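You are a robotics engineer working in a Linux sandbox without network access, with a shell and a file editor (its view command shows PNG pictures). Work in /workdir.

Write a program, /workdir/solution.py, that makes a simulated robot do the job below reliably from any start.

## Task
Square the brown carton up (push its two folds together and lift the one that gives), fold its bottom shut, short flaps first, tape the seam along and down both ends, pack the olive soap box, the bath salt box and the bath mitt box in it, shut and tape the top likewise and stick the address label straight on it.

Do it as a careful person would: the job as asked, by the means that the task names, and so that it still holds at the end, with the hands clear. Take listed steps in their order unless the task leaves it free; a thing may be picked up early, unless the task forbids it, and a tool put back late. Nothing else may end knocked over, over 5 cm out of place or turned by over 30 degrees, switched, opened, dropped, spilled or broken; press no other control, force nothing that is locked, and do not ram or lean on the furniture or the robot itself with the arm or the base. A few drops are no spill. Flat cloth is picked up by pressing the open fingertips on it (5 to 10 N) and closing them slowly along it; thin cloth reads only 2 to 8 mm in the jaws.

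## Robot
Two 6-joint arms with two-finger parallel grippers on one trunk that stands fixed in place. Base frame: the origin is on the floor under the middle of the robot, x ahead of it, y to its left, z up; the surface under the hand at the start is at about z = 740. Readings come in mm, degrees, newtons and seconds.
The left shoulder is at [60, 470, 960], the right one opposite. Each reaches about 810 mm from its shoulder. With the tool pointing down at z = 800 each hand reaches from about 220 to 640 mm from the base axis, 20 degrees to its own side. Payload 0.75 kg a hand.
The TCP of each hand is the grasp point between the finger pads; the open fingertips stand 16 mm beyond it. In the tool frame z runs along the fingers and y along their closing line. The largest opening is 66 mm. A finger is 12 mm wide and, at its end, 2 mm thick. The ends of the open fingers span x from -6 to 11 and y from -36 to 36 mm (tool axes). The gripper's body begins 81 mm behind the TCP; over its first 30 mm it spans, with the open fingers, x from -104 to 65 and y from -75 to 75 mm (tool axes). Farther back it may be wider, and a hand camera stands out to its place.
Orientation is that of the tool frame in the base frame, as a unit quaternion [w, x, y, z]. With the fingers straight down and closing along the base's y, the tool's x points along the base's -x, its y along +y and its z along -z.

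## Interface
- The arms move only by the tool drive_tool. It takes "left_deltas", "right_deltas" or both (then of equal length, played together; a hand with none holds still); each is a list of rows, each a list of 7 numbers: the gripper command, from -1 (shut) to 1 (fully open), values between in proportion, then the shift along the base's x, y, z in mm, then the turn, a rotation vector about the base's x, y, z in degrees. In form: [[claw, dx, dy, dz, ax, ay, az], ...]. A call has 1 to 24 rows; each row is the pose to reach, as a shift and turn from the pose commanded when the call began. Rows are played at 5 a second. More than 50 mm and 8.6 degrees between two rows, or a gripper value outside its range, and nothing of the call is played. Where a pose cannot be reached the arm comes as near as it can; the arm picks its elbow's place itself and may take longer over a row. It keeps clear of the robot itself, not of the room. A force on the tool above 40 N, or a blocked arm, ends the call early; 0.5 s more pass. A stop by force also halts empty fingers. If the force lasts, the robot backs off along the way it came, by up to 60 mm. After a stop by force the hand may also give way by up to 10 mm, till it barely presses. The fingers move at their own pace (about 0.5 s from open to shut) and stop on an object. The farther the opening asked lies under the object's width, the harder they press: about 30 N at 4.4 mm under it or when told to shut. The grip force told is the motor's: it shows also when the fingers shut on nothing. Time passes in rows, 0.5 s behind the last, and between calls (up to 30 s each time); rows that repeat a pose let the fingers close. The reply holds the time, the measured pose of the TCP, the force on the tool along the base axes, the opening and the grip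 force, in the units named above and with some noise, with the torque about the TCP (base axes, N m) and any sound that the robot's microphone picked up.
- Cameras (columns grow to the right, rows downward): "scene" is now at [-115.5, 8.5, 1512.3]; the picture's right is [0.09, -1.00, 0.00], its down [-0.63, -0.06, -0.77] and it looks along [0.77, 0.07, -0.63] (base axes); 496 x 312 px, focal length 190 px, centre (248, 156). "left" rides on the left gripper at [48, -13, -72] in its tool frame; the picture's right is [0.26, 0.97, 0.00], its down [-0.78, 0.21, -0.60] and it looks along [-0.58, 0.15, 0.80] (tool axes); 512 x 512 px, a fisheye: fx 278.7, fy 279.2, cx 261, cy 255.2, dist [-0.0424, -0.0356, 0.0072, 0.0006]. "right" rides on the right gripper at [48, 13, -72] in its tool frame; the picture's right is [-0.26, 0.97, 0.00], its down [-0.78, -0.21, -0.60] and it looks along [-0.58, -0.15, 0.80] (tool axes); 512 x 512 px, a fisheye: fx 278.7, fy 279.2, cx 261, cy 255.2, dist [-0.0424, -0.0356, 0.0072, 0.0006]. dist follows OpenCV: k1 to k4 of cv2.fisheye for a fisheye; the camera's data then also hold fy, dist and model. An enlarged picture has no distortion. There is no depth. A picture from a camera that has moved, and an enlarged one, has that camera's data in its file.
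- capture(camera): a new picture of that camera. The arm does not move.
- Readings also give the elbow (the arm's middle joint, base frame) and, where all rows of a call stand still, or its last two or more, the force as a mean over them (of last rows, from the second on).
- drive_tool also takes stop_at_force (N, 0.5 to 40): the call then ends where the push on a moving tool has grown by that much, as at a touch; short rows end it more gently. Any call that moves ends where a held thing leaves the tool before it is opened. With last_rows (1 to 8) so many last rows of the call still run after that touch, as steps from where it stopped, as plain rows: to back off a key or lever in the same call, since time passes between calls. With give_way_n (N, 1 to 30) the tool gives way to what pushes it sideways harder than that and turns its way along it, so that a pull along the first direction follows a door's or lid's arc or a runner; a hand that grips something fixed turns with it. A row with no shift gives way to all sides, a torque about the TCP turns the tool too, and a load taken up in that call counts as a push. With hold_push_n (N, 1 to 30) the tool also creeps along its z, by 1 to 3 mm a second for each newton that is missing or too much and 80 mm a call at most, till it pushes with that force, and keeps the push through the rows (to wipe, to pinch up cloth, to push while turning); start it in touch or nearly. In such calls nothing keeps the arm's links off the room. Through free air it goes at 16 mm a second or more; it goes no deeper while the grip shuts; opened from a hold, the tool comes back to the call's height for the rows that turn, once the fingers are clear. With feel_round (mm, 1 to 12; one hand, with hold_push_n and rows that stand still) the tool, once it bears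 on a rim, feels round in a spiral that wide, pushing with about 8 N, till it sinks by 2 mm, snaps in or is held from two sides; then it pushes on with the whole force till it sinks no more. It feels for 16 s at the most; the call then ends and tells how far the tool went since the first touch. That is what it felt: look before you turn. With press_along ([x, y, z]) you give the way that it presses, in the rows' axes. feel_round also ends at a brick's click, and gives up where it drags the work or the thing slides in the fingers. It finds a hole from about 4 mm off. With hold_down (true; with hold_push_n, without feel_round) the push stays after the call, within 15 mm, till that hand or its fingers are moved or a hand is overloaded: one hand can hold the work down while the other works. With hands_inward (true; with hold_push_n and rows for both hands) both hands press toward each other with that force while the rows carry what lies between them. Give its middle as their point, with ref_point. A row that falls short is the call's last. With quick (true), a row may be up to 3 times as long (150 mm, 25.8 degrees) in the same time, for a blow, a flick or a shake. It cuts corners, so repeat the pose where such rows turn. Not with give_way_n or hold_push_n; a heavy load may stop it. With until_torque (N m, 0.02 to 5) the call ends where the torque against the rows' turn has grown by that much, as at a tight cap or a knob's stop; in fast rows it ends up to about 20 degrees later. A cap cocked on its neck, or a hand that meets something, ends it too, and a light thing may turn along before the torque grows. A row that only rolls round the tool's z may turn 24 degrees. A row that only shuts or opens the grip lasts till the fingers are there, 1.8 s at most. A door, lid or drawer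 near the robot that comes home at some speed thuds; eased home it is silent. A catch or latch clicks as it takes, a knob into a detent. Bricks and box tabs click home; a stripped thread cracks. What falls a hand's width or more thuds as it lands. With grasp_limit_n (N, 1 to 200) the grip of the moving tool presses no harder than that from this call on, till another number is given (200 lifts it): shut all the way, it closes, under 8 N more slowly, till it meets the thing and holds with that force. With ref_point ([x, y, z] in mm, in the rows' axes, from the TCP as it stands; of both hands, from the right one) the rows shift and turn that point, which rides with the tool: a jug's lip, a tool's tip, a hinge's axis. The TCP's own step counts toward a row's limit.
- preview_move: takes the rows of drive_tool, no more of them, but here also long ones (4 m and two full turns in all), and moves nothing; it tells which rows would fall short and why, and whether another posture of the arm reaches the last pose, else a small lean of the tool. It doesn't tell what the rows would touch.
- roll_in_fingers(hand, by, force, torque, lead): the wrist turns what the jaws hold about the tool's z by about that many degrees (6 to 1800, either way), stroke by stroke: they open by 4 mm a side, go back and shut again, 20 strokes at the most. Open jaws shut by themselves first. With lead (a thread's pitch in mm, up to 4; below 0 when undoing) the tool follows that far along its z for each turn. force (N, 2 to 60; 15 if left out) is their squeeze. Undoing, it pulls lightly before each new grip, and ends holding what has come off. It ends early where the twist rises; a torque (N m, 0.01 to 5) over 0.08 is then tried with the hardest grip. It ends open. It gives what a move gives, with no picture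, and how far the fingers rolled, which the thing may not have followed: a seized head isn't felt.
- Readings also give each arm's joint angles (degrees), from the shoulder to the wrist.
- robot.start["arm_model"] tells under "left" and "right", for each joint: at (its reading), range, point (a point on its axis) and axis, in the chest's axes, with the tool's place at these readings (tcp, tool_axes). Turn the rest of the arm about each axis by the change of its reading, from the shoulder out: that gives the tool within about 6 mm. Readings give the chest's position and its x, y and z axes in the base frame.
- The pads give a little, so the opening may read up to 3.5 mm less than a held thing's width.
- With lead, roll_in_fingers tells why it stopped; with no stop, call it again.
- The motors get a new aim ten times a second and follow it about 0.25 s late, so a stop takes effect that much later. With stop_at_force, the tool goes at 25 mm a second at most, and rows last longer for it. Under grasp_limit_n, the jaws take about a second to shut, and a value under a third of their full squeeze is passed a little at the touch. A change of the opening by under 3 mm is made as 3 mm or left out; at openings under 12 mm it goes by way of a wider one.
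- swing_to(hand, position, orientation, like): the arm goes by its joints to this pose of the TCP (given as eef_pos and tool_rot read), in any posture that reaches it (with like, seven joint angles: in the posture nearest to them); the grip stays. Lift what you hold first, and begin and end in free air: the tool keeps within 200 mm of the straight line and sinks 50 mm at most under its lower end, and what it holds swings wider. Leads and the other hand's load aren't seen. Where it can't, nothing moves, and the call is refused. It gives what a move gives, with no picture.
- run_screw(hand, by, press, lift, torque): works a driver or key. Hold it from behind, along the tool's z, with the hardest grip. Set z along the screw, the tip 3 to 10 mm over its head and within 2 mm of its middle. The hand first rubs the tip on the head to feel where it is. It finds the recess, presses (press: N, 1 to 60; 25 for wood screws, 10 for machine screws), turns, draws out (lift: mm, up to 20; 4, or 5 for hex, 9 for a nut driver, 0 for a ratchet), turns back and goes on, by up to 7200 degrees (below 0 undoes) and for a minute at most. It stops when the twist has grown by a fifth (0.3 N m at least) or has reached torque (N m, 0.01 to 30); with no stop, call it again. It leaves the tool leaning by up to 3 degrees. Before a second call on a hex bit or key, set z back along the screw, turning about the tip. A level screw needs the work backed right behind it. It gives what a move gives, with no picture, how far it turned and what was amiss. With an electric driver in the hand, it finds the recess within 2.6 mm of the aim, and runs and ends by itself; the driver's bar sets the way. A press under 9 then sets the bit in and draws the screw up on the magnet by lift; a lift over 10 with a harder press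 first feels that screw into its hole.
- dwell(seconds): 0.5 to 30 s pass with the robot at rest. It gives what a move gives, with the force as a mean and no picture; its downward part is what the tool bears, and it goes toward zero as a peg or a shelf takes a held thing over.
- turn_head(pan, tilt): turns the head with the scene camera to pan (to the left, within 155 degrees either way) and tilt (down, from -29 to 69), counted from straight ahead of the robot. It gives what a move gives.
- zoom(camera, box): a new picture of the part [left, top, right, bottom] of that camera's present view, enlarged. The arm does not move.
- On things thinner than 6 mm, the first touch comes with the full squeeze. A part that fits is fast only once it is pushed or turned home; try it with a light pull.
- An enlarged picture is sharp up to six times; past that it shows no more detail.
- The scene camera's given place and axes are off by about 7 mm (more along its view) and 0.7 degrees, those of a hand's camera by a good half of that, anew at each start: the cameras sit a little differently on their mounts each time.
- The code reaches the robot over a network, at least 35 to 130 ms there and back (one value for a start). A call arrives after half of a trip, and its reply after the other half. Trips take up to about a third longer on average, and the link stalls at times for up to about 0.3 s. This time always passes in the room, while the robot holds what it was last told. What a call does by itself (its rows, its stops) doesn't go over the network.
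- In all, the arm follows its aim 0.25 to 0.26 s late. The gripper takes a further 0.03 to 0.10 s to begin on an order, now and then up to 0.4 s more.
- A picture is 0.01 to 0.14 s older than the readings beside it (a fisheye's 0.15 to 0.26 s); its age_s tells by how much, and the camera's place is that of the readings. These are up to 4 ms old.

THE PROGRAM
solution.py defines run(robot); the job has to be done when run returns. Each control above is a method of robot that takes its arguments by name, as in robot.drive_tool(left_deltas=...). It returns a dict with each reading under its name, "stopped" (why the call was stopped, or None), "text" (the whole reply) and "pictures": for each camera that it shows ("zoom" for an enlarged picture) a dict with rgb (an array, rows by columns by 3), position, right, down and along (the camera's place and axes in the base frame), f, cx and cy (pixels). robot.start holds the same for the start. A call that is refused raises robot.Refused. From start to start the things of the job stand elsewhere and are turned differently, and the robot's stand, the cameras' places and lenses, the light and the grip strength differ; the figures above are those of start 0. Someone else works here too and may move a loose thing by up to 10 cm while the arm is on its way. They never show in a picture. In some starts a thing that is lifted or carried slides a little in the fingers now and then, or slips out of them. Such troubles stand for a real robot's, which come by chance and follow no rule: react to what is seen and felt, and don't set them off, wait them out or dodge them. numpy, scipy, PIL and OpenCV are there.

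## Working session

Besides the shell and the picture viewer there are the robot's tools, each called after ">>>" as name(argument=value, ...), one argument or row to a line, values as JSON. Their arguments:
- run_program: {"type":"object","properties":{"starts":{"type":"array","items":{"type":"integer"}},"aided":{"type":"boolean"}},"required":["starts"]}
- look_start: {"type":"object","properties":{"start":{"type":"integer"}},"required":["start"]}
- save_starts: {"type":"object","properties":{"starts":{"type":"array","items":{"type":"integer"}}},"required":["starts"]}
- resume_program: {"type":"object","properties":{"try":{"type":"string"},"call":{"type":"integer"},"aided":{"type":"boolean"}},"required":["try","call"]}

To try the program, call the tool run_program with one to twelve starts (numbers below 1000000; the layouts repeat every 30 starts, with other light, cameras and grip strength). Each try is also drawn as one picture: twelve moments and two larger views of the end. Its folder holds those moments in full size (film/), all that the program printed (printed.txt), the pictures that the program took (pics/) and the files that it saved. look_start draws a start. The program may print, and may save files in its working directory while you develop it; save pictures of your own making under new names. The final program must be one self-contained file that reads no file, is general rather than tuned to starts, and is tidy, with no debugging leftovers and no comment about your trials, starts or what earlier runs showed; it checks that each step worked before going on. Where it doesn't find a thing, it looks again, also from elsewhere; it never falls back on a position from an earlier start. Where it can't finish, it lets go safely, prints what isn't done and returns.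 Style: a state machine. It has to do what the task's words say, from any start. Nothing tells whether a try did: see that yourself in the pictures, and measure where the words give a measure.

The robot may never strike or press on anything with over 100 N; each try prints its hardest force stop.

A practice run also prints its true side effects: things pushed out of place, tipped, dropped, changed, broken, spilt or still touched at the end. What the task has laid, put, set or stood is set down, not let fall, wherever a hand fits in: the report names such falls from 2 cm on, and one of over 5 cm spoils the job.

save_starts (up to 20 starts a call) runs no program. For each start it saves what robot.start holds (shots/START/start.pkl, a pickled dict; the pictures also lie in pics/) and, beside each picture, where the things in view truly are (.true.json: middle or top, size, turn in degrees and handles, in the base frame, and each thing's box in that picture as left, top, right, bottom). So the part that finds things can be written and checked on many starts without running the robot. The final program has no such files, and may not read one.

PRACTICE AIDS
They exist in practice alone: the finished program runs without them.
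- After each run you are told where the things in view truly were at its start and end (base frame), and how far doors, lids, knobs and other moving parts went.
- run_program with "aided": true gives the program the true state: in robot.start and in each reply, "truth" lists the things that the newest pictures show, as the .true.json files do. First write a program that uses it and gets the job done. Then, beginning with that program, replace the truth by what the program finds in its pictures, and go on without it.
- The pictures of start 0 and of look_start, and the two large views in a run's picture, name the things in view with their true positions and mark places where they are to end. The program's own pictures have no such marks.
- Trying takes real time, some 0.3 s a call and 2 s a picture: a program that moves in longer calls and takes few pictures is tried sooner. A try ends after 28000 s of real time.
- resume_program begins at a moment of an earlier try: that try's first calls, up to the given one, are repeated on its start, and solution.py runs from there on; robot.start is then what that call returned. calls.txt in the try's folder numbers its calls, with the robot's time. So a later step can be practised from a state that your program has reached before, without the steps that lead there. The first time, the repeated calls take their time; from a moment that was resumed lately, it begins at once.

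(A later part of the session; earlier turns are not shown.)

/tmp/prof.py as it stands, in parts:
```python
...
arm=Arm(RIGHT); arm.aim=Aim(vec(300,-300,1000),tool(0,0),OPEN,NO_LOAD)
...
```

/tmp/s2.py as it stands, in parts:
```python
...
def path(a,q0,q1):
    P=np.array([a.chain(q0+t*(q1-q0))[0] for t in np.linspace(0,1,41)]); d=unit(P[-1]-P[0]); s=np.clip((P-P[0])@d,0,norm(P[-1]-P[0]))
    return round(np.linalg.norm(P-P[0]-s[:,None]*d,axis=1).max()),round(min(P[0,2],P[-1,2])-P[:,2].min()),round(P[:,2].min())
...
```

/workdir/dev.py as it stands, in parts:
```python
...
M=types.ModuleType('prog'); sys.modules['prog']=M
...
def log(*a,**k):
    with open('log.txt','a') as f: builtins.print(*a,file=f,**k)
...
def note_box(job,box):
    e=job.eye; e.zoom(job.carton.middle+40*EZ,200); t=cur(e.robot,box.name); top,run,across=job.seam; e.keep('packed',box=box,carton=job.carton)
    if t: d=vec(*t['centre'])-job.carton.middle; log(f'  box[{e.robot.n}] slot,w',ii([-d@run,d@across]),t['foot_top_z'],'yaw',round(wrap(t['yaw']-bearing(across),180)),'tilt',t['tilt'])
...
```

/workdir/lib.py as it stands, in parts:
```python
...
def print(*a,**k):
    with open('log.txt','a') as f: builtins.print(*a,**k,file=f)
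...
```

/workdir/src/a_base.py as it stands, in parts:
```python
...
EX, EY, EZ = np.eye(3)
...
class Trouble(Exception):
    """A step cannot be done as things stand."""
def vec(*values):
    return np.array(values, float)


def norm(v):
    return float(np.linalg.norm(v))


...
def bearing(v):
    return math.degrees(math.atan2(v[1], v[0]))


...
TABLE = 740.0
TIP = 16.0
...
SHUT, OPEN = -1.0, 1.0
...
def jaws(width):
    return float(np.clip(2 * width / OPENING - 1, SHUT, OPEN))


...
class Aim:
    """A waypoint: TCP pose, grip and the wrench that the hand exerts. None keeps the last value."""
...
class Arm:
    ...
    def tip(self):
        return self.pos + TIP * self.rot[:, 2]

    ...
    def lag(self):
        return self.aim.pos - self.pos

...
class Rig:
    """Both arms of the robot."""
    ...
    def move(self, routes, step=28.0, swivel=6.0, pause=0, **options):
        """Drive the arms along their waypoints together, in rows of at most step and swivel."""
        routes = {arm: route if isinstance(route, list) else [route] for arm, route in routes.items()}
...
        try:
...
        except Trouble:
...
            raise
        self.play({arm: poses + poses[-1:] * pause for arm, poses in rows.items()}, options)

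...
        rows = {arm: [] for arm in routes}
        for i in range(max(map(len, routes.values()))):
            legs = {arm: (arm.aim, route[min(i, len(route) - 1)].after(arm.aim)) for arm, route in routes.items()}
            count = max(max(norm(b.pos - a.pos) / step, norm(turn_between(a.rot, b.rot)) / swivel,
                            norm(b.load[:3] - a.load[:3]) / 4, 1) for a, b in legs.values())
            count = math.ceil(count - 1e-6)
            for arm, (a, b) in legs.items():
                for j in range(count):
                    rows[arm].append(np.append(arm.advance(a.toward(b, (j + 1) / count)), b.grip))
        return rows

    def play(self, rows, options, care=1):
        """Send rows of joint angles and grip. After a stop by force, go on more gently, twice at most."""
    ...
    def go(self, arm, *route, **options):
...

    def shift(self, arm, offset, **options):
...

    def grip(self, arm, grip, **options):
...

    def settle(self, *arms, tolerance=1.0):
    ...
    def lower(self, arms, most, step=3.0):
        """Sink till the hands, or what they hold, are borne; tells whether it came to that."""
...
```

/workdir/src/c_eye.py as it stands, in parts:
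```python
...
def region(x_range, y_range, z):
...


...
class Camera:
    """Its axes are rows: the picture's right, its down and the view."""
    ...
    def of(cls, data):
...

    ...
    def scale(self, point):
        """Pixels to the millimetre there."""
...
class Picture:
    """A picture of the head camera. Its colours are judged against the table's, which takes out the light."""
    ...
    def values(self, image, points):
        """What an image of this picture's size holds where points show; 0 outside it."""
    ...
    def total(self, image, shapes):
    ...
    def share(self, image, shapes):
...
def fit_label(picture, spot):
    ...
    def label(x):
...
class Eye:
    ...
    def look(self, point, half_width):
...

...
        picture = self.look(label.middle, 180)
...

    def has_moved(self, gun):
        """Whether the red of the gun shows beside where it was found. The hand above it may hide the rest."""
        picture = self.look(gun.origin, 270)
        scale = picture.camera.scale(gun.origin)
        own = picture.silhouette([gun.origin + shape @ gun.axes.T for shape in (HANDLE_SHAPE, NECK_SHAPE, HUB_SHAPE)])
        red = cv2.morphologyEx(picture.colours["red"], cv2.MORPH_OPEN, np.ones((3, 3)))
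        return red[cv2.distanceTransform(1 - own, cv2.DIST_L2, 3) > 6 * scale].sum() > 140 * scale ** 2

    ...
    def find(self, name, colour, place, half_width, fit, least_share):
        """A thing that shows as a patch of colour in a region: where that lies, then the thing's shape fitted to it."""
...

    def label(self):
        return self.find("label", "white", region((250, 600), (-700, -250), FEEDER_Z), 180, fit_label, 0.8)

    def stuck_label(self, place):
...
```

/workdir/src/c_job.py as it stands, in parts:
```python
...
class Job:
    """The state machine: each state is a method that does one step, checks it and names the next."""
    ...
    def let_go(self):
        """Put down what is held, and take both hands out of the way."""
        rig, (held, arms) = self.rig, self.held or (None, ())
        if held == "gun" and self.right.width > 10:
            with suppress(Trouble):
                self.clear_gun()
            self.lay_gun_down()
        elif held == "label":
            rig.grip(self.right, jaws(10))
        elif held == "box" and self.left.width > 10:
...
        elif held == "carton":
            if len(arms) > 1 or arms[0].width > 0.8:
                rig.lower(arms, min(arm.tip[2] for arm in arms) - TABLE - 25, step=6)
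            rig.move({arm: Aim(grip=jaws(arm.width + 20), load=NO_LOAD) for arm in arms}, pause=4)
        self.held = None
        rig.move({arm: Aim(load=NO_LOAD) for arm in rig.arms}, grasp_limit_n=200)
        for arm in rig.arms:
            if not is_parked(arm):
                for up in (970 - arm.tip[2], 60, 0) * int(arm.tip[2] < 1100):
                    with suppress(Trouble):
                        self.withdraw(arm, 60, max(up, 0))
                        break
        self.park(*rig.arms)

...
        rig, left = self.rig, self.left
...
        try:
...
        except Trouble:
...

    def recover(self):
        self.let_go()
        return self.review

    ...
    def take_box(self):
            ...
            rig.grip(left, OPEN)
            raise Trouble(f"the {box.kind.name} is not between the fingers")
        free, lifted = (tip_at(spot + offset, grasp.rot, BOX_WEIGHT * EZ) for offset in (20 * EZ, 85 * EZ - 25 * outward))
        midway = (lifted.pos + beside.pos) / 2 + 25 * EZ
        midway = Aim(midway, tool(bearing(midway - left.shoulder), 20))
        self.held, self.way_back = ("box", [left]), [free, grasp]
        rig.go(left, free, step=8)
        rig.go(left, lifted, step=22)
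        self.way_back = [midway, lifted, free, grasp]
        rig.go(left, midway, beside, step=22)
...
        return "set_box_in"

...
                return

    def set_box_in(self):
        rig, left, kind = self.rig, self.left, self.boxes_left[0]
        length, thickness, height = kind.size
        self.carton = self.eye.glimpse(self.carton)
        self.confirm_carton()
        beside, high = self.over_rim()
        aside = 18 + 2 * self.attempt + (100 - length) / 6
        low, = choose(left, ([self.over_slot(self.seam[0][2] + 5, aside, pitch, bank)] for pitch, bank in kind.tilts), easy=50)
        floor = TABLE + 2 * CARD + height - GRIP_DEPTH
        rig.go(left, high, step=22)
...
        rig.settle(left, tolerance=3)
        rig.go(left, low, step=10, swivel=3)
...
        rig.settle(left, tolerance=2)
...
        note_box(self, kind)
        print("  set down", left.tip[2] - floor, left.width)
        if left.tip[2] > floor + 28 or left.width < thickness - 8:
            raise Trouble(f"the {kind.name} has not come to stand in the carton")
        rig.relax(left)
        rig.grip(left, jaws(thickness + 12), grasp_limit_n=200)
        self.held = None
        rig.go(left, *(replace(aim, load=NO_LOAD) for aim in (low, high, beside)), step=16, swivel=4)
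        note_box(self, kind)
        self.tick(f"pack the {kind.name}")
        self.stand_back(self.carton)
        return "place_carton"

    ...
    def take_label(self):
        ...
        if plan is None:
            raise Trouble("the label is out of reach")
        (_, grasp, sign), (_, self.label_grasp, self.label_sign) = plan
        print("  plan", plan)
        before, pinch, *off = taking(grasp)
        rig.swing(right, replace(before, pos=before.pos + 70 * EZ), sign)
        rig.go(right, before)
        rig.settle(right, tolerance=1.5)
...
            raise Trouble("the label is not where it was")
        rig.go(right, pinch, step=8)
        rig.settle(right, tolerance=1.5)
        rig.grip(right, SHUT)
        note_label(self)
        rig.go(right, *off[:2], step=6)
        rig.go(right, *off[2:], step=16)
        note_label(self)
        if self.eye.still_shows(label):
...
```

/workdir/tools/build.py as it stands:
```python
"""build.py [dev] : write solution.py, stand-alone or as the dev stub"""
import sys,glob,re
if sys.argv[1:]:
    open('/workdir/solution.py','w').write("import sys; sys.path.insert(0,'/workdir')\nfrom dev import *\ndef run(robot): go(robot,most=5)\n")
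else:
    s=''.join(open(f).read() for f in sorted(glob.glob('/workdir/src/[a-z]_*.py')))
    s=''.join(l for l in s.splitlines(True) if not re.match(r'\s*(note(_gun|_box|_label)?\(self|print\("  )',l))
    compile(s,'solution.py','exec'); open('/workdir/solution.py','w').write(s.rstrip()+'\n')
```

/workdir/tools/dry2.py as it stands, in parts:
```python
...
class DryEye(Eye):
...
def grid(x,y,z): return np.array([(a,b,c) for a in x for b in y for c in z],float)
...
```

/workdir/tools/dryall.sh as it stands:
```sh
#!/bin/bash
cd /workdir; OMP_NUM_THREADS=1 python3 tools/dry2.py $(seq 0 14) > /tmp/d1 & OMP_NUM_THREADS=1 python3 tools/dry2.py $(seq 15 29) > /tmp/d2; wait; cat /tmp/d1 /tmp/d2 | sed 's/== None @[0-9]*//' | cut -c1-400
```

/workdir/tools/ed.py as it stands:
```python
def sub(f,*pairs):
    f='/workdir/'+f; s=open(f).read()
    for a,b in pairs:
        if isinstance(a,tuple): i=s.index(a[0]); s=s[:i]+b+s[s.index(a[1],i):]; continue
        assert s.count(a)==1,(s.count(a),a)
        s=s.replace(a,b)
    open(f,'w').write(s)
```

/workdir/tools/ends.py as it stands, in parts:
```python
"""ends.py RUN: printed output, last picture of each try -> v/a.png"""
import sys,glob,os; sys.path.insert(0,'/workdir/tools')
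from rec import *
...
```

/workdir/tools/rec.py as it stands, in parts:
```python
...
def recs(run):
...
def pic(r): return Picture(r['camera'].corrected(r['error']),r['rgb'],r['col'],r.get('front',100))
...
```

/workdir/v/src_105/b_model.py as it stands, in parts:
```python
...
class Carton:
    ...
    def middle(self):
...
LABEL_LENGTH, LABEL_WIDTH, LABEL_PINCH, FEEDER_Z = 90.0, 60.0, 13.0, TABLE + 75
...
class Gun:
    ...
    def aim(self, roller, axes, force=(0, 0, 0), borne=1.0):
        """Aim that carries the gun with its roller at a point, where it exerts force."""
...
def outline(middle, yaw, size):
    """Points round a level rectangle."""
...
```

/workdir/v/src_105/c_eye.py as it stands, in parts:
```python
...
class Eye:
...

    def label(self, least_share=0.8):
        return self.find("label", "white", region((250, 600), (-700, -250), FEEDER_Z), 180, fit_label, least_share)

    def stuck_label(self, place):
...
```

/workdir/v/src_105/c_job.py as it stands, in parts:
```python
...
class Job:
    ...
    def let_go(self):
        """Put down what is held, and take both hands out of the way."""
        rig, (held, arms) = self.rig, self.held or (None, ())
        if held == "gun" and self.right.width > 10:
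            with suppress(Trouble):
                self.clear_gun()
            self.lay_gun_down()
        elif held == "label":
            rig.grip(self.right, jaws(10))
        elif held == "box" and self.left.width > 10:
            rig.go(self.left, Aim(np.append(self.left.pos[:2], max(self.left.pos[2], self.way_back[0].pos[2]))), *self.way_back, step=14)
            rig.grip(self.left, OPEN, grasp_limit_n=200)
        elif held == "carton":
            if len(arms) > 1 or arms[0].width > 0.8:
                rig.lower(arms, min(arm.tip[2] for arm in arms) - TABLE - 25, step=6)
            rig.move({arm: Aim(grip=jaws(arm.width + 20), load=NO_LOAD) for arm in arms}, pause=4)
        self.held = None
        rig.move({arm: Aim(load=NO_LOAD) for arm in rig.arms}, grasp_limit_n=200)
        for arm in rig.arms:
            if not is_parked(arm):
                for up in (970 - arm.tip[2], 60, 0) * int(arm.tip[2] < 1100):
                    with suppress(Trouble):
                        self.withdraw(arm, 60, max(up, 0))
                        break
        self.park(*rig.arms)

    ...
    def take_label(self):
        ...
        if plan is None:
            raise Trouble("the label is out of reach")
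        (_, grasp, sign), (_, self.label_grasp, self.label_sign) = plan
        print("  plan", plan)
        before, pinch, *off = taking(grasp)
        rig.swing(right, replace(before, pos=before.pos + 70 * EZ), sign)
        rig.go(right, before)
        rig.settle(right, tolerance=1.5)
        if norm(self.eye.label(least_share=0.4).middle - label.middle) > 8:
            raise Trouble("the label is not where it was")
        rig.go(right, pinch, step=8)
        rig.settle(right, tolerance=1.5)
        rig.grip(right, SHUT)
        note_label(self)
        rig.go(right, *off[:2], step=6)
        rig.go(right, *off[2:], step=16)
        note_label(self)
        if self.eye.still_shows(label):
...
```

View /workdir/v/a.png

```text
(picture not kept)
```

```bash
cd /workdir && python3 - <<'E'
import sys; sys.path.insert(0,'/workdir/tools')
from ed import sub
sub('src/a_base.py',
('''        rows = {arm: [] for arm in routes}
        for i in range(max(map(len, routes.values()))):
''','''        before = [(arm, arm.aim, arm.planned, arm.drag) for arm in routes]
        try:
            rows = self.rows_along(routes, step, swivel)
        except Trouble:
            for arm, *state in before:
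                arm.aim, arm.planned, arm.drag = state
            raise
        self.play({arm: poses + poses[-1:] * pause for arm, poses in rows.items()}, options)

    @staticmethod
    def rows_along(routes, step, swivel):
        rows = {arm: [] for arm in routes}
        for i in range(max(map(len, routes.values()))):
'''),
('''b.grip))
        self.play({arm: poses + poses[-1:] * pause for arm, poses in rows.items()}, options)
''','''b.grip))
        return rows
'''))
sub('src/c_eye.py',
('''    def has_moved(self, gun):
''','''    def has_shifted(self, label):
        """Whether white shows beside where the label was found, or none at its far end. The poised hand may hide the rest."""
        picture = self.look(label.middle, 180)
        white, yaw = picture.colours["white"], bearing(label.along)
        own, around = (picture.total(white, [outline(label.middle, yaw, (LABEL_LENGTH + more, LABEL_WIDTH + more))]) for more in (8, 120))
        far_end = outline(label.middle + (LABEL_LENGTH / 2 - 5) * label.along, yaw, (8, LABEL_WIDTH))
        print("  shifted", round((around - own) / picture.camera.scale(label.middle) ** 2), round(picture.share(white, [far_end]), 2))
        return around - own > 200 * picture.camera.scale(label.middle) ** 2 or picture.share(white, [far_end]) < 0.2

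    def has_moved(self, gun):
'''),
('''    def label(self, least_share=0.8):
        return self.find("label", "white", region((250, 600), (-700, -250), FEEDER_Z), 180, fit_label, least_share)
''','''    def label(self):
        return self.find("label", "white", region((250, 600), (-700, -250), FEEDER_Z), 180, fit_label, 0.8)
'''))
sub('src/c_job.py',
('''        if norm(self.eye.label(least_share=0.4).middle - label.middle) > 8:
''','''        if self.attempt < 3 and self.eye.has_shifted(label):
'''),
('''            rig.go(self.left, Aim(np.append(self.left.pos[:2], max(self.left.pos[2], self.way_back[0].pos[2]))), *self.way_back, step=14)
            rig.grip(self.left, OPEN, grasp_limit_n=200)
''','''            self.put_box_back()
'''),
('''    def recover(self):
''','''    def put_box_back(self):
        """Back along the way that the box has come; if that fails, it is set down where it is."""
        rig, left = self.rig, self.left
        passed = self.way_back[0]
        risen = replace(passed, pos=np.append(left.pos[:2], passed.pos[2]))
        try:
            rig.go(left, *[risen] * int(passed.pos[2] > left.pos[2]), *self.way_back, step=14)
        except Trouble:
            rig.lower([left], left.tip[2] - TABLE - 40, step=6)
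        rig.grip(left, jaws(left.width + 16), grasp_limit_n=200)

    def recover(self):
'''),
('''        self.way_back = [midway, lifted, free, grasp]
        rig.go(left, midway, beside, step=22)
''','''        self.way_back = [midway, lifted, free, grasp]
        rig.go(left, midway, beside, step=22)
        self.way_back.insert(0, beside)
'''),
(('''        rig.go(left, high, step=22)
''','''        note_box(self, kind)
        print("  set down"'''),'''        rig.go(left, high, step=22)
        self.way_back.insert(0, high)
        rig.settle(left, tolerance=3)
        rig.go(left, low, step=10, swivel=3)
        self.way_back.insert(0, low)
        rig.settle(left, tolerance=2)
        self.sink_box(floor)
'''),
('''    def set_box_in(self):
''','''    def sink_box(self, floor):
        """Down till the box stands or the hand rests on the flaps. Higher up, a small lag is only the joints' friction."""
        left = self.left
        while left.aim.pos[2] + TIP > floor - 5:
            before = left.tip[2]
            self.rig.shift(left, -7 * EZ, step=3.5)
            if before - left.tip[2] < 4.5 and left.lag[2] < (-6 if left.tip[2] < floor + 18 else -15):
                return

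    def set_box_in(self):
'''))
E
grep -n "least_share\|way_back" src/*.py dev.py tools/dry2.py | cut -c1-170; sed -n 1,80p tools/dry2.py | cut -c1-220
```

```text
src/c_eye.py:465:    def find(self, name, colour, place, half_width, fit, least_share):
src/c_eye.py:471:                return thing if share > least_share else None
src/c_job.py:71:        self.carton = self.lane = self.gun = self.held = self.way_back = self.label_grasp = self.label_sign = None
src/c_job.py:132:        passed = self.way_back[0]
src/c_job.py:135:            rig.go(left, *[risen] * int(passed.pos[2] > left.pos[2]), *self.way_back, step=14)
src/c_job.py:1021:        self.held, self.way_back = ("box", [left]), [free, grasp]
src/c_job.py:1024:        self.way_back = [midway, lifted, free, grasp]
src/c_job.py:1026:        self.way_back.insert(0, beside)
src/c_job.py:1048:        self.way_back.insert(0, high)
src/c_job.py:1051:        self.way_back.insert(0, low)
"""kinematic dry run of the src/ program over starts: dry2.py start.. (U=state to stop at, V=1 to print the log)"""
import sys,os,pickle,glob,json; sys.path.insert(0,'/workdir')
import tempfile; os.chdir(tempfile.mkdtemp())
from dev import *
import dev
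class Fake:
    class Refused(Exception): pass
    def __init__(s,st): s.start=st; s.rig=None
    def __getattr__(s,n):
        def f(**k):
            for key in ('left_deltas','right_deltas'):
                p=np.zeros(7)
                for r in k.get(key,[]):
                    if norm(np.array(r[1:4])-p[1:4])>50 or norm(turn_between(turn_by(p[4:]),turn_by(r[4:])))>8.6: log('!! ROW TOO LONG',key,np.round(np.array(r)-p,1))
                    p=np.array(r)
            r=dict(s.start,text='rip',stopped=None,truth=[]); r['pictures']=dict(s.start['pictures'],zoom=s.start['pictures']['scene']); return r
        return f
orig=Arm.read; cur=[]
def read(a,reply):
    if a.aim is None: return orig(a,reply)
    a.pos,a.rot,a.joints=a.aim.pos,a.aim.rot,a.planned; a.width=(a.aim.grip+1)*33 if a.aim.grip>-1 else (20 if a.side=='right' and a.pos[1]<-150 and a.pos[2]<800 else 3.0)
    if cur and 'box' in cur[0].state and a.aim.grip==-1: a.width=(cur[0].boxes_left or BOXES)[0].size[1]-1
    a.reading=(*a.as_sent(a.planned),a.planned-a.offset)
    a.worst=min(getattr(a,'worst',99),np.minimum(a.planned-JOINT_LOW,JOINT_HIGH-a.planned).min())
Arm.read=read
def td(j,arm,point,rot,table=0): j.rig.go(arm,tip_at(point,rot)); return point[2]
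Job.touch_down=td
class DryEye(Eye):
    def carton(s,prior,*f): return replace(prior,shear=90) if prior.shear>80 else prior
    def face(s,p): pass
    def nearest(s,prior,*f): return prior,999
    def glimpse(s,prior,*f): return prior
    def is_taped(s,*a): return True
    def has_moved(s,g): return False
    def still_shows(s,*a): return False
    def stuck_label(s,p): return p
    def held_gun(s,g,a): return g.slipped(float(os.environ.get('PIV',0))-g.pivot)
    def is_raised(s,c,f): return c.flaps[f]<-20
    def sight_hand(s,a): pass
    def calibrate(s):
        if not s.error.any():
            s.error+=1; r=np.random.default_rng(st_no+1000*int(os.environ.get('SEED',0)))
            for a in s.rig.arms: a.offset=r.normal(size=6)*OFFSET_SPREAD*float(os.environ.get('OFF',0))
        return [20,20]
    def flat_carton(s):
        T=s.robot.truth; yaw=T['brown carton inside']['yaw']; c=vec(*T['brown carton back wall']['centre'])-140*heading(yaw); return Carton(vec(*c[:2],TABLE+CARD),turn(EZ,yaw))
    def gun(s): t=s.robot.truth['red tape gun']; return Gun(vec(*t['centre']),turn(EZ,t['yaw']))
    def box(s,kind): t=s.robot.truth[kind.name]; return Box(kind,vec(*t['centre'][:2],t['foot_top_z'][1]),t['yaw'])
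    def label(s,**k): t=s.robot.truth['address label']; return Label(vec(*t['centre']),heading(t['yaw']+90))
    def lane(s,p): return Lane(EDGE[st_no],{5:545,11:595}.get(st_no,EDGE[st_no]+425),p,s.gun(),[s.box(k) for k in BOXES])
Tap.last=None
M.note=M.note_box=M.note_label=M.note_gun=lambda *a:None
def grid(x,y,z): return np.array([(a,b,c) for a in x for b in y for c in z],float)
L=np.linspace
from functools import lru_cache
from scipy.spatial.distance import cdist
def hand_points(arm,aim): return aim.pos+hand_local((aim.grip+1)*16.5 if aim.grip>-1 else 0,arm.sign)@aim.rot.T
@lru_cache(None)
def hand_local(h,sg):
    P=[grid((-6-t*20,6+t*24),(-h-2-t*32,-h,h,h+2+t*32),(-97*t,)) for t in L(0,1,7)]
    P+=[grid(L(-28,28,5),L(-66,66,13),(-97,-116,-135)),grid(L(-104,-55,3),(-22,0,22),(-97,-145)),grid((38,65),(0,26*sg),(-80,-105)),grid((-35,0,35),(-35,0,35),(-160,-190,-216))]
    return np.vstack(P)+(0,0,TIP)
GUNP=np.vstack([[ROLL+52.5*heading(a)+z*EZ for a in range(0,360,20) for z in(-26,26)],grid(L(-153,-35,5),(-29,-7),(-15,15)),grid((125,150),(-63,-25),(-29,26))])
def boxdist(P,c,size,yaw):
    q=np.abs((P-c)@turn(EZ,yaw))-np.asarray(size)/2; return np.min(np.linalg.norm(np.maximum(q,0),axis=1)+np.minimum(q.max(1),0))
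def obstacles(j):
    T=j.rig.robot.truth; o={}
    for k in BOXES:
        if k in j.boxes_left: t=T[k.name]; o[k.name[-8:-4]]=lambda P,t=t:boxdist(P,vec(*t['centre']),t['size'],t['yaw'])
    g=T['red tape gun']; G=turn(EZ,g['yaw']); gc=vec(*g['centre'])
    def gun(P):
        Q=(P-gc)@G; r=np.maximum(np.hypot(*(Q-ROLL)[:,:2].T)-52.5,np.abs(Q[:,2])-29).min()
        return min(r,boxdist(Q,vec(-94,-18,0),(118,22,30),0),boxdist(Q,vec(120,-35,0),(60,56,58),0))
    o['gun']=gun; l=T['address label']; o['feed']=lambda P:boxdist(P,vec(*l['centre'][:2],777)+38*heading(l['yaw']+90),(120,118,75),l['yaw'])
    f=[t for k,t in T.items() if t.get('size',[0])[0]==420]; f=f[0] if f else dict(centre=(j.lane.back+96 if j.lane else 800,0,0),yaw=-90,size=(900,))
    def leaf(P):
        Q=(P-vec(*f['centre'][:2],740))@turn(EZ,f['yaw']+90); return np.maximum.reduce([(-96+Q[:,2]*0.364-Q[:,0])*0.94,np.abs(Q[:,1])-f['size'][0]/2,Q[:,2]-265]).min()
    o['leaf']=leaf; return o
def check(tag,P,skip=()):
    for k,f in obstacles(cur[0]).items():
```

```bash
cd /workdir && sed -i 's/    def has_moved(s,g): return False/    def has_moved(s,g): return False\n    def has_shifted(s,l): return False/' tools/dry2.py && cat > /tmp/lab.py <<'E'
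import sys,json,os; sys.path.insert(0,'/workdir/tools')
from rec import *
out=[]; M.print=lambda *a: out.append(a[1:])
class E(Eye):
    def __init__(s,p): s.p=p
    def look(s,*a): return s.p
def test(tag,p,l):
    out.clear(); r=E(p).has_shifted(l); o=out[0]; ac=np.cross(EZ,l.along)
    d=''.join('X' if E(p).has_shifted(replace(l,middle=l.middle+s)) else '.' for k in (12,30,80) for s in (k*l.along,-k*l.along,k*ac,-k*ac))
    print(tag,r,o,d,end=' | ')
n=0
for d in sorted(glob.glob('/workdir/runs/09[68]_*')+glob.glob('/workdir/runs/103_*')+glob.glob('/workdir/runs/09[35]_*')):
    run=os.path.basename(d); R=[r for r in recs(run) if r['kind']=='address label' and abs(r['found'].middle[2]-FEEDER_Z)<1]
    if len(R)>1:
        test(run[9:],pic(R[1]),R[0]['found']); n+=1
        if n%3==0: print()
print()
def load(n,k='zoom'):
    b=f'/workdir/runs/106_start839212/pics/{n}_{k}'; return Camera.of({k:np.array(v) if isinstance(v,list) else v for k,v in json.load(open(b+'.json')).items()}),cv2.imread(b+'.png')[...,::-1]
c,rgb=load(628,'scene'); t=Picture(c,rgb,vec(120,128,120)); s=t.values(np.ascontiguousarray(rgb),grid(np.arange(330,600,10),np.arange(-600,600,10))).reshape(-1,3)+1.
col=np.median(s[np.abs(np.log(s[:,::2]/s[:,1:2])+0.06).max(axis=1)<0.15],axis=0)
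l,sh=fit_label(Picture(*load(630),col),vec(365,-369,815)); print(l,sh)
test('839212',Picture(*load(634),col),l); print(fit_label(Picture(*load(634),col),vec(375,-369,815)))
E
python3 /tmp/lab.py
```

```text
191805 False (0, 0.87) XXXXXXXXXXXX | 202029 False (18, 0.89) XXXXXXXXXXXX | 35 False (2, 0.89) XXXXXXXXXXXX | 
456407 False (1, 0.89) XXXXXXXXXXXX | 595219 False (0, 0.89) XXXXXXXXXXXX | 761149 False (1, 0.91) XXXXXXXXXXXX | 
767178 False (24, 0.9) XXXXXXXXXXXX | 809200 False (8, 0.91) XXXXXXXXXXXX | 892814 False (2, 0.89) XXXXXXXXXXXX | 
202029 False (16, 0.88) XXXXXXXXXXXX | 221746 False (3, 0.89) XXXXXXXXXXXX | 343286 False (3, 0.91) XXXXXXXXXXXX | 
54 False (3, 0.88) XXXXXXXXXXXX | 809200 False (5, 0.91) XXXXXXXXXXXX | 835313 False (3, 0.91) XXXXXXXXXXXX | 
895525 False (0, 0.87) XXXXXXXXXXXX | 202029 False (18, 0.9) XXXXXXXXXXXX | 211531 False (1, 0.88) XXXXXXXXXXXX | 
221746 False (2, 0.9) XXXXXXXXXXXX | 372775 False (0, 0.88) XXXXXXXXXXXX | 501788 False (0, 0.84) XXXXXXXXXXXX | 
573765 False (4, 0.9) XXXXXXXXXXXX | 575368 False (1, 0.91) XXXXXXXXXXXX | 618844 False (0, 0.89) XXXXXXXXXXXX | 
25066 False (0, 0.84) XXXXXXXXXXXX | 310376 False (0, 0.9) XXXXXXXXXXXX | 543244 False (0, 0.88) XXXXXXXXXXXX | 
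635477 False (0, 0.92) XXXXXXXXXXXX | 661026 False (8, 0.89) XXXXXXXXXXXX | 793783 False (1, 0.88) XXXXXXXXXXXX | 
803960 False (5, 0.85) XXXXXXXXXXXX | 241230 False (6, 0.88) XXXXXXXXXXXX | 291168 False (18, 0.9) XXXXXXXXXXXX | 
478534 False (0, 0.89) XXXXXXXXXXXX | 714687 False (3, 0.87) XXXXXXXXXXXX | 732187 False (2, 0.9) XXXXXXXXXXXX | 
736674 False (5, 0.87) XXXXXXXXXXXX | 752422 False (2, 0.9) XXXXXXXXXXXX | 834370 False (1, 0.9) XXXXXXXXXXXX | 
948381 False (0, 0.9) XXXXXXXXXXXX | 
Label(middle=array([ 372.5, -358. ,  815. ]), along=array([ 1. , -0.1,  0. ])) 0.9615119803628168
839212 False (0, 0.89) XXXXXXXXXXXX | (Label(middle=array([ 404.5, -361. ,  815. ]), along=array([ 1. , -0.1,  0. ])), 0.2530948943448606)
```

```bash
cd /workdir && time bash tools/dryall.sh | cut -c1-170
```

```text
0 
1   hand_over r>long7;
2 
3 
4 
5   slide_flat C>leaf-21;  slide_flat C>leaf-21;  raise_flap C>leaf-21;  raise_flap C>leaf-21;  open_carton C>leaf-21;  make_room C>leaf-25;  make_room C>leaf-25;  square
6   take_gun gap1;  take_gun gap1;
7 
8   take_gun G>feed1;  return_gun G>feed1;  take_gun G>feed1;  return_gun G>feed1;
9 
10 
11   open_carton r>gun5;
12 
13 
14 
15 
16 
17   hand_over r>long7;
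18 
19 
20 
21   raise_flap r>table6;  fold_short_flaps r>long6;  fold_near_flap Srh>C(20@14)0;  tape_last_end r53;
22 
23 
24   raise_flap r>table6;  fold_short_flaps r>long5;  fold_near_flap Srh>C(19@13)0;  tape_last_end r55;  fold_short_flaps r>long3;
25 
26   hand_over r>long5;
27   raise_flap r>table6;  fold_short_flaps r>long5;  fold_near_flap Srh>C(19@13)0;  fold_short_flaps r>long3;
28 
29 
real	2m7.472s
user	4m3.918s
sys	0m1.309s
```

```bash
cd /workdir && cat >> dev.py <<'E'
def fail_boxes():
    """practice only: each box's first set-down is called a failure"""
    real=M.Job.sink_box
    def sink(job,floor):
        real(job,floor)
        log('  sunk',round(job.left.tip[2]-floor),job.left.lag)
        if job.attempt==1: raise Trouble('practice failure')
    M.Job.sink_box=sink
E
python3 - <<'E'
import sys; sys.path.insert(0,'/workdir/tools')
from ed import sub
sub('tools/dry2.py',('Tap.last=None\n','''Tap.last=None
if os.environ.get('FAILBOX'):
    fail_boxes(); DryEye.likeliest=lambda s,g,*f:g[0]; DryEye.shows_inside=lambda *a:False
    Rig.lower0=Rig.lower; Rig.lower=lambda s,*a,**k:(log('!! FALLBACK') if sys._getframe(1).f_code.co_name=='put_box_back' else None,Rig.lower0(s,*a,**k))[1]
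'''))
E
tail -22 tools/dry2.py | cut -c1-240; time FAILBOX=1 OFF=1 bash tools/dryall.sh | sed 's/!! set box in: practice failure/pf/g' | cut -c1-230
```

```text
    if name not in('survey','calibrate'): check('C',carton_points(j.carton))
    if name=='square': check('C',carton_points(replace(j.carton,shear=135)))
    bad=[f'{k}{v:.0f}' for k,v in low.items() if v<((-8 if 'last_end' in name else 3) if k=='gap' else 7 if len(k)>1 else 55 if k=='r' and ('gun' in name or 'tape' in name) else 48)]
    if bad: log('!!',name,*bad)
Job.step=step
ch=M.choose
def choose(arm,routes,**k):
    routes=list(routes)
    try: return ch(arm,routes,**k)
    except Trouble:
        log('offset',arm.offset)
        for r in routes[:int(os.environ.get('NR',8))]:
            why(arm,r[:1]+r[1:][-int(os.environ.get("NL",2)):])
        raise
M.choose=choose
for st_no in map(int,sys.argv[1:]):
    open('log.txt','w').close()
    st=pickle.load(open(f'/workdir/shots/{st_no}/start.pkl','rb')); st['truth']=json.load(open(f'/workdir/shots/{st_no}/all.json'))
    job=go(Fake(st),eye=DryEye,until=os.environ.get('U'),most=0)
    Z=open('log.txt').read().strip().split('\n')
    if os.environ.get('V'): print('\n'.join(Z))
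    else: print(st_no,[l for l in Z if l.startswith('==')][-1],*[l[2:200]+';' for l in Z if l.startswith(('!!',os.environ.get('P','!!')))][:12])
0 == recover @236  set box in: practice failure;
1 == recover @237  hand_over r>long7;  set box in: practice failure;
2 == recover @236  set box in: practice failure;
3 == recover @237  set box in: practice failure;
4 == recover @235  set box in: practice failure;
5 == recover @236  slide_flat C>leaf-26;  slide_flat C>leaf-26;  raise_flap C>leaf-26;  raise_flap C>leaf-26;  open_carton C>leaf-26;  make_room C>leaf-25;  make_room C>leaf-25;  square C>leaf-25;  turn_over Sl>leaf3;  set box in:
6 == recover @237  take_gun gap1;  set box in: practice failure;
7 == recover @225  set box in: practice failure;
8 == recover @236  take_gun G>feed1;  return_gun G>feed1;  set box in: practice failure;
9 == recover @236  set box in: practice failure;
10 == recover @236  raise_flap r>table6;  set box in: practice failure;
11 == recover @236  open_carton r>gun5;  set box in: practice failure;
12 == recover @236  turn_over l>mitt4;  set box in: practice failure;
13 == recover @236  set box in: practice failure;
14 == recover @236  set box in: practice failure;
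15 == recover @237  set box in: practice failure;
16 == recover @236  set box in: practice failure;
17 == recover @237  set box in: practice failure;
18 == recover @235  set box in: practice failure;
19 == recover @237  set box in: practice failure;
20 == recover @236  set box in: practice failure;
21 == recover @237  fold_short_flaps r>long6;  fold_near_flap Srh>C(20@14)0;  tape_last_end r53;  set box in: practice failure;
22 == recover @237  raise_flap r>table6;  set box in: practice failure;
23 == recover @236  set box in: practice failure;
24 == recover @227  fold_short_flaps r>long5;  fold_near_flap Srh>C(19@13)0;  tape_last_end r55;  set box in: practice failure;
25 == recover @236  set box in: practice failure;
26 == recover @237  set box in: practice failure;
27 == recover @228  fold_short_flaps r>long5;  fold_near_flap Srh>C(19@13)0;  set box in: practice failure;
28 == recover @237  set box in: practice failure;
29 == recover @237  set box in: practice failure;
real	1m18.648s
user	2m30.886s
sys	0m0.769s
```

```bash
cd /workdir && sed -i "s/until=os.environ.get('U'),most=0)/until=os.environ.get('U'),most=9 if os.environ.get('FAILBOX') else 0)/; s/if l.startswith(('!!',os.environ.get('P','!!')))\]/if l.startswith(('!!',os.environ.get('P','!!'))) and 'practice' not in l and not (os.environ.get('FAILBOX') and re.match('!! (?!recover|set.box|take.box|FALL|Not|give|.*Error)',l))]/" tools/dry2.py && time U=fold_short_flaps_x FAILBOX=1 OFF=1 bash tools/dryall.sh | cut -c1-260 | paste -sd' ' | fold -w 400
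```

```text
0   recover l>soap-13;  recover l>salt-13;  recover l>mitt-13; 1   recover l>soap-14;  recover l>salt-13;  recover l>mitt-13; 2   recover l>soap-13;  recover l>salt-13;  recover l>mitt-13; 3   recover l>soap-13;  recover l>salt-13;  recover l>mitt-13; 4   recover l>soap-13;  recover l>salt-13;  recover l>mitt-13; 5   recover l>soap-13;  recover l>salt-13;  recover l>mitt-13; 6   recover l>soap-13;
  recover l>salt-13;  recover l>mitt-13; 7   recover l>soap-13;  recover l>salt-13;  recover l>mitt-13; 8   recover l>soap-13;  recover l>salt-13;  recover l>mitt-13; 9   recover l>soap-13;  recover l>salt-13;  recover l>mitt-13; 10   recover l>soap-13;  recover l>salt-13;  recover l>mitt-13; 11   recover l>soap-13;  recover l>salt-13;  recover l>mitt-13; 12   recover l>soap-13;  recover l>salt-13
;  recover l>mitt-13; 13   recover l>soap-13;  recover l>salt-13;  recover l>mitt-13; 14   recover l>soap-13;  recover l>salt-13;  recover l>mitt-13; 15   recover l>soap-13;  recover l>salt-13;  recover l>mitt-13; 16   recover l>soap-13;  recover l>salt-13;  recover l>mitt-13; 17   recover l>soap-15;  recover l>salt-14;  recover l>mitt-13; 18   recover l>soap-13;  recover l>salt-13;  recover l>mit
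t-13; 19   recover l>soap-13;  recover l>salt-13;  recover l>mitt-13; 20   recover l>soap-13;  recover l>salt-13;  recover l>mitt-13; 21   recover l>soap-13;  recover l>salt-13;  recover l>mitt-13; 22   recover l>soap-13;  recover l>salt-13;  recover l>mitt-13; 23   recover l>soap-13;  recover l>salt-13;  recover l>mitt-13; 24   recover l>soap-14;  recover l>salt-13;  recover l>mitt-13; 25   recov
er l>soap-13;  recover l>salt-13;  recover l>mitt-13; 26   recover l>soap-14;  recover l>salt-13;  recover l>mitt-13; 27   recover l>soap-13;  recover l>salt-13;  recover l>mitt-13; 28   recover l>soap-13;  recover l>salt-13;  recover l>mitt-13; 29   recover l>soap-13;  recover l>salt-13;  recover l>mitt-13;
real	2m23.647s
user	4m34.543s
sys	0m1.377s
```

```bash
cd /workdir && cat > solution.py <<'E'
import sys; sys.path.insert(0,'/workdir')
from dev import *
def run(robot):
    fail_boxes(); go(robot,most=9)
E
```

```text
(no output)
```

>>> run_program(
  starts=[90126,839212,241230,661026],
  aided=true,
)

```text
start 90126: the program ran to its end; ended at 1202 s after 747 calls; force stops 0; side effects: none; picture: runs/108_start90126/film.png
truly, at the start (base frame, mm): brown carton middle [372.0, 64.0, 742.0], turned -96.0 degrees; olive soap box middle [434.0, 440.0, 776.0], turned -156.0 degrees; brown carton inside top [330.0, 68.0, 813.0], turned -96.0 degrees; bath salt box middle [430.0, 353.0, 781.0], turned -156.0 degrees; bath mitt box middle [494.0, 296.0, 779.0], turned -156.0 degrees; address label middle [432.0, -455.0, 815.0], turned -90.0 degrees; brown carton back wall middle [358.0, -75.0, 751.0], turned to 178.0 degrees (shut 90.0, open 0.0); brown carton back bottom flap middle [275.0, -67.0, 751.0], turned to 0.0 degrees (shut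 90.0, open 0.0); brown carton back top flap middle [442.0, -83.0, 751.0], turned to 0.0 degrees (shut 90.0, open 0.0); brown carton left wall middle [375.0, 94.0, 748.0], turned to 2.0 degrees (shut 90.0, open 0.0); brown carton front bottom flap middle [288.0, 72.0, 742.0], turned to 0.0 degrees (shut 90.0, open 0.0); brown carton left bottom flap middle [295.0, 102.0, 748.0], turned to 0.0 degrees (shut 90.0, open 0.0); brown carton front top flap middle [455.0, 56.0, 742.0], turned to 0.0 degrees (shut 90.0, open 0.0); brown carton left top flap middle [454.0, 87.0, 748.0], turned to 0.0 degrees (shut 90.0, open 0.0); red tape gun middle [420.0, -310.0, 769.0], turned 0.0 degrees; gift board middle [448.0, 361.0, 744.0], turned -156.0 degrees
truly, at the end (base frame, mm): brown carton middle [328.0, -45.0, 790.0], turned 152.0 degrees; olive soap box middle [352.0, 3.0, 771.0], turned 62.0 degrees; brown carton inside top [362.0, 18.0, 748.0], turned 152.0 degrees; bath salt box middle [397.0, -30.0, 780.0], turned 62.0 degrees; bath mitt box middle [307.0, 32.0, 778.0], turned 64.0 degrees; address label middle [356.0, -24.0, 840.0], turned -117.0 degrees; label feeder middle [470.0, -455.0, 777.0], turned -90.0 degrees
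truly, parts that move: brown carton back wall turns from 90 (shut) to 0 (open) degrees: 178 at the start, 45 to 178 on the way, 90.6 at the end; brown carton back bottom flap turns from 90 (shut) to 0 (open) degrees: 0 at the start, -88.4 to 90.3 on the way, 90 at the end; brown carton back top flap turns from 90 (shut) to 0 (open) degrees: 0 at the start, -1.5 to 90.4 on the way, 90.3 at the end; brown carton left wall turns from 90 (shut) to 0 (open) degrees: 2 at the start, 2 to 135 on the way, 89.4 at the end; brown carton front bottom flap turns from 90 (shut) to 0 (open) degrees: 0 at the start, -1.3 to 90.6 on the way, 90 at the end; brown carton left bottom flap turns from 90 (shut) to 0 (open) degrees: 0 at the start, 0 to 119.8 on the way, 89.7 at the end; brown carton front top flap turns from 90 (shut) to 0 (open) degrees: 0 at the start, -1.1 to 90.7 on the way, 90.3 at the end; brown carton left top flap turns from 90 (shut) to 0 (open) degrees: 0 at the start, -1.1 to 106.2 on the way, 89.9 at the end

start 839212: the program ran to its end; ended at 1145 s after 709 calls; force stops 0; side effects: none; picture: runs/108_start839212/film.png
truly, at the start (base frame, mm): brown carton middle [403.0, 146.0, 742.0], turned -94.0 degrees; olive soap box middle [463.0, 521.0, 776.0], turned -180.0 degrees; brown carton inside top [361.0, 149.0, 813.0], turned -94.0 degrees; bath salt box middle [423.0, 443.0, 781.0], turned -180.0 degrees; bath mitt box middle [458.0, 365.0, 779.0], turned -180.0 degrees; address label middle [365.0, -369.0, 815.0], turned -95.0 degrees; brown carton back wall middle [393.0, 7.0, 751.0], turned to 178.0 degrees (shut 90.0, open 0.0); brown carton back bottom flap middle [310.0, 13.0, 751.0], turned to 0.0 degrees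 (shut 90.0, open 0.0); brown carton back top flap middle [477.0, 1.0, 751.0], turned to 0.0 degrees (shut 90.0, open 0.0); brown carton front bottom flap middle [320.0, 152.0, 742.0], turned to 0.0 degrees (shut 90.0, open 0.0); brown carton left bottom flap middle [326.0, 182.0, 748.0], turned to 0.0 degrees (shut 90.0, open 0.0); brown carton left wall middle [405.0, 176.0, 748.0], turned to 2.0 degrees (shut 90.0, open 0.0); gift board middle [443.0, 443.0, 744.0], turned -180.0 degrees; brown carton front top flap middle [487.0, 140.0, 742.0], turned to 0.0 degrees (shut 90.0, open 0.0); brown carton left top flap middle [485.0, 170.0, 748.0], turned to 0.0 degrees (shut 90.0, open 0.0); red tape gun middle [445.0, -190.0, 769.0], turned 8.0 degrees
truly, at the end (base frame, mm): brown carton middle [333.0, -43.0, 790.0], turned 153.0 degrees; olive soap box middle [355.0, 5.0, 771.0], turned 64.0 degrees; brown carton inside top [365.0, 21.0, 748.0], turned 153.0 degrees; bath salt box middle [413.0, -28.0, 780.0], turned 64.0 degrees; bath mitt box middle [316.0, 36.0, 778.0], turned 65.0 degrees; address label middle [365.0, -20.0, 840.0], turned -119.0 degrees
truly, parts that move: brown carton back wall turns from 90 (shut) to 0 (open) degrees: 178 at the start, 45 to 178 on the way, 91 at the end; brown carton back bottom flap turns from 90 (shut) to 0 (open) degrees: 0 at the start, -72.3 to 90.4 on the way, 90 at the end; brown carton back top flap turns from 90 (shut) to 0 (open) degrees: 0 at the start, -1.5 to 90.4 on the way, 90.3 at the end; brown carton front bottom flap turns from 90 (shut) to 0 (open) degrees: 0 at the start, -1.6 to 90.6 on the way, 90 at the end; brown carton left bottom flap turns from 90 (shut) to 0 (open) degrees: 0 at the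 start, 0 to 123.6 on the way, 89.7 at the end; brown carton left wall turns from 90 (shut) to 0 (open) degrees: 2 at the start, 2 to 135 on the way, 89 at the end; brown carton front top flap turns from 90 (shut) to 0 (open) degrees: 0 at the start, -1.4 to 90.8 on the way, 90.3 at the end; brown carton left top flap turns from 90 (shut) to 0 (open) degrees: 0 at the start, -3 to 107.8 on the way, 89.9 at the end

start 241230: the program ran to its end; ended at 1185 s after 740 calls; force stops 0; side effects: none; picture: runs/108_start241230/film.png
truly, at the start (base frame, mm): brown carton middle [391.0, 262.0, 742.0], turned -69.0 degrees; olive soap box middle [541.0, 544.0, 776.0], turned 111.0 degrees; brown carton inside top [352.0, 247.0, 813.0], turned -69.0 degrees; bath salt box middle [454.0, 553.0, 781.0], turned 111.0 degrees; bath mitt box middle [394.0, 492.0, 779.0], turned 111.0 degrees; address label middle [409.0, -316.0, 815.0], turned -117.0 degrees; brown carton back bottom flap middle [362.0, 101.0, 751.0], turned to 0.0 degrees (shut 90.0, open 0.0); brown carton back wall middle [441.0, 131.0, 751.0], turned to 178.0 degrees (shut 90.0, open 0.0); red tape gun middle [424.0, -161.0, 769.0], turned 1.0 degrees; brown carton left wall middle [380.0, 290.0, 748.0], turned to 2.0 degrees (shut 90.0, open 0.0); brown carton left bottom flap middle [305.0, 261.0, 748.0], turned to 0.0 degrees (shut 90.0, open 0.0); brown carton left top flap middle [455.0, 318.0, 748.0], turned to 0.0 degrees (shut 90.0, open 0.0); brown carton back top flap middle [519.0, 161.0, 751.0], turned to 0.0 degrees (shut 90.0, open 0.0); brown carton front bottom flap middle [313.0, 232.0, 742.0], turned to 0.0 degrees (shut 90.0, open 0.0); brown carton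 front top flap middle [469.0, 292.0, 742.0], turned to 0.0 degrees (shut 90.0, open 0.0); gift board middle [461.0, 534.0, 744.0], turned 111.0 degrees
truly, at the end (base frame, mm): brown carton middle [328.0, -28.0, 790.0], turned 152.0 degrees; olive soap box middle [354.0, 19.0, 771.0], turned 64.0 degrees; brown carton inside top [361.0, 36.0, 748.0], turned 152.0 degrees; bath salt box middle [403.0, -16.0, 780.0], turned 64.0 degrees; bath mitt box middle [310.0, 50.0, 778.0], turned 64.0 degrees; address label middle [366.0, -6.0, 840.0], turned -119.0 degrees; gift board middle [461.0, 534.0, 744.0], turned 111.0 degrees
truly, parts that move: brown carton back bottom flap turns from 90 (shut) to 0 (open) degrees: 0 at the start, -76.4 to 90.4 on the way, 90 at the end; brown carton back wall turns from 90 (shut) to 0 (open) degrees: 178 at the start, 45 to 178 on the way, 91 at the end; brown carton left wall turns from 90 (shut) to 0 (open) degrees: 2 at the start, 2 to 135 on the way, 89 at the end; brown carton left bottom flap turns from 90 (shut) to 0 (open) degrees: 0 at the start, 0 to 122.4 on the way, 89.7 at the end; brown carton left top flap turns from 90 (shut) to 0 (open) degrees: 0 at the start, -3.9 to 107.3 on the way, 90 at the end; brown carton back top flap turns from 90 (shut) to 0 (open) degrees: 0 at the start, -1.5 to 90.4 on the way, 90.3 at the end; brown carton front bottom flap turns from 90 (shut) to 0 (open) degrees: 0 at the start, -1.5 to 90.8 on the way, 90 at the end; brown carton front top flap turns from 90 (shut) to 0 (open) degrees: 0 at the start, -1.1 to 90.8 on the way, 90.3 at the end

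start 661026: the program ran to its end; ended at 1229 s after 761 calls; force stops 0; side effects: none; picture: runs/108_start661026/film.png
truly, at the start (base frame, mm): brown carton middle [372.0, 65.0, 742.0], turned -95.0 degrees; olive soap box middle [434.0, 441.0, 776.0], turned -156.0 degrees; brown carton inside top [330.0, 69.0, 813.0], turned -95.0 degrees; bath salt box middle [430.0, 353.0, 781.0], turned -156.0 degrees; bath mitt box middle [493.0, 296.0, 779.0], turned -156.0 degrees; address label middle [432.0, -455.0, 815.0], turned -90.0 degrees; brown carton back wall middle [358.0, -75.0, 751.0], turned to 178.0 degrees (shut 90.0, open 0.0); brown carton back bottom flap middle [275.0, -67.0, 751.0], turned to 0.0 degrees (shut 90.0, open 0.0); brown carton left wall middle [375.0, 95.0, 748.0], turned to 2.0 degrees (shut 90.0, open 0.0); brown carton back top flap middle [442.0, -83.0, 751.0], turned to 0.0 degrees (shut 90.0, open 0.0); brown carton front bottom flap middle [288.0, 73.0, 742.0], turned to 0.0 degrees (shut 90.0, open 0.0); brown carton left bottom flap middle [295.0, 102.0, 748.0], turned to 0.0 degrees (shut 90.0, open 0.0); brown carton front top flap middle [455.0, 57.0, 742.0], turned to 0.0 degrees (shut 90.0, open 0.0); gift board middle [448.0, 361.0, 744.0], turned -156.0 degrees; brown carton left top flap middle [454.0, 87.0, 748.0], turned to 0.0 degrees (shut 90.0, open 0.0); red tape gun middle [420.0, -310.0, 769.0], turned 0.0 degrees
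truly, at the end (base frame, mm): brown carton middle [325.0, -45.0, 790.0], turned 151.0 degrees; olive soap box middle [346.0, 6.0, 771.0], turned 63.0 degrees; brown carton inside top [359.0, 18.0, 748.0], turned 151.0 degrees; bath salt box middle [403.0, -31.0, 780.0], turned 61.0 degrees; bath mitt box middle [307.0, 31.0, 778.0], turned 62.0 degrees; address label middle [355.0, -27.0, 840.0], turned -119.0 degrees; label feeder middle [470.0, -455.0, 777.0], turned -90.0 degrees
truly, parts that move: brown carton back wall turns from 90 (shut) to 0 (open) degrees: 178 at the start, 45 to 178 on the way, 90.8 at the end; brown carton back bottom flap turns from 90 (shut) to 0 (open) degrees: 0 at the start, -86.8 to 90.4 on the way, 90 at the end; brown carton left wall turns from 90 (shut) to 0 (open) degrees: 2 at the start, 2 to 135 on the way, 89.2 at the end; brown carton back top flap turns from 90 (shut) to 0 (open) degrees: 0 at the start, -0.9 to 90.4 on the way, 90.3 at the end; brown carton front bottom flap turns from 90 (shut) to 0 (open) degrees: 0 at the start, -1.5 to 90.7 on the way, 90 at the end; brown carton left bottom flap turns from 90 (shut) to 0 (open) degrees: 0 at the start, 0 to 121.7 on the way, 89.7 at the end; brown carton front top flap turns from 90 (shut) to 0 (open) degrees: 0 at the start, -1.1 to 90.7 on the way, 90.3 at the end; brown carton left top flap turns from 90 (shut) to 0 (open) degrees: 0 at the start, -3.9 to 107.7 on the way, 89.9 at the end
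```

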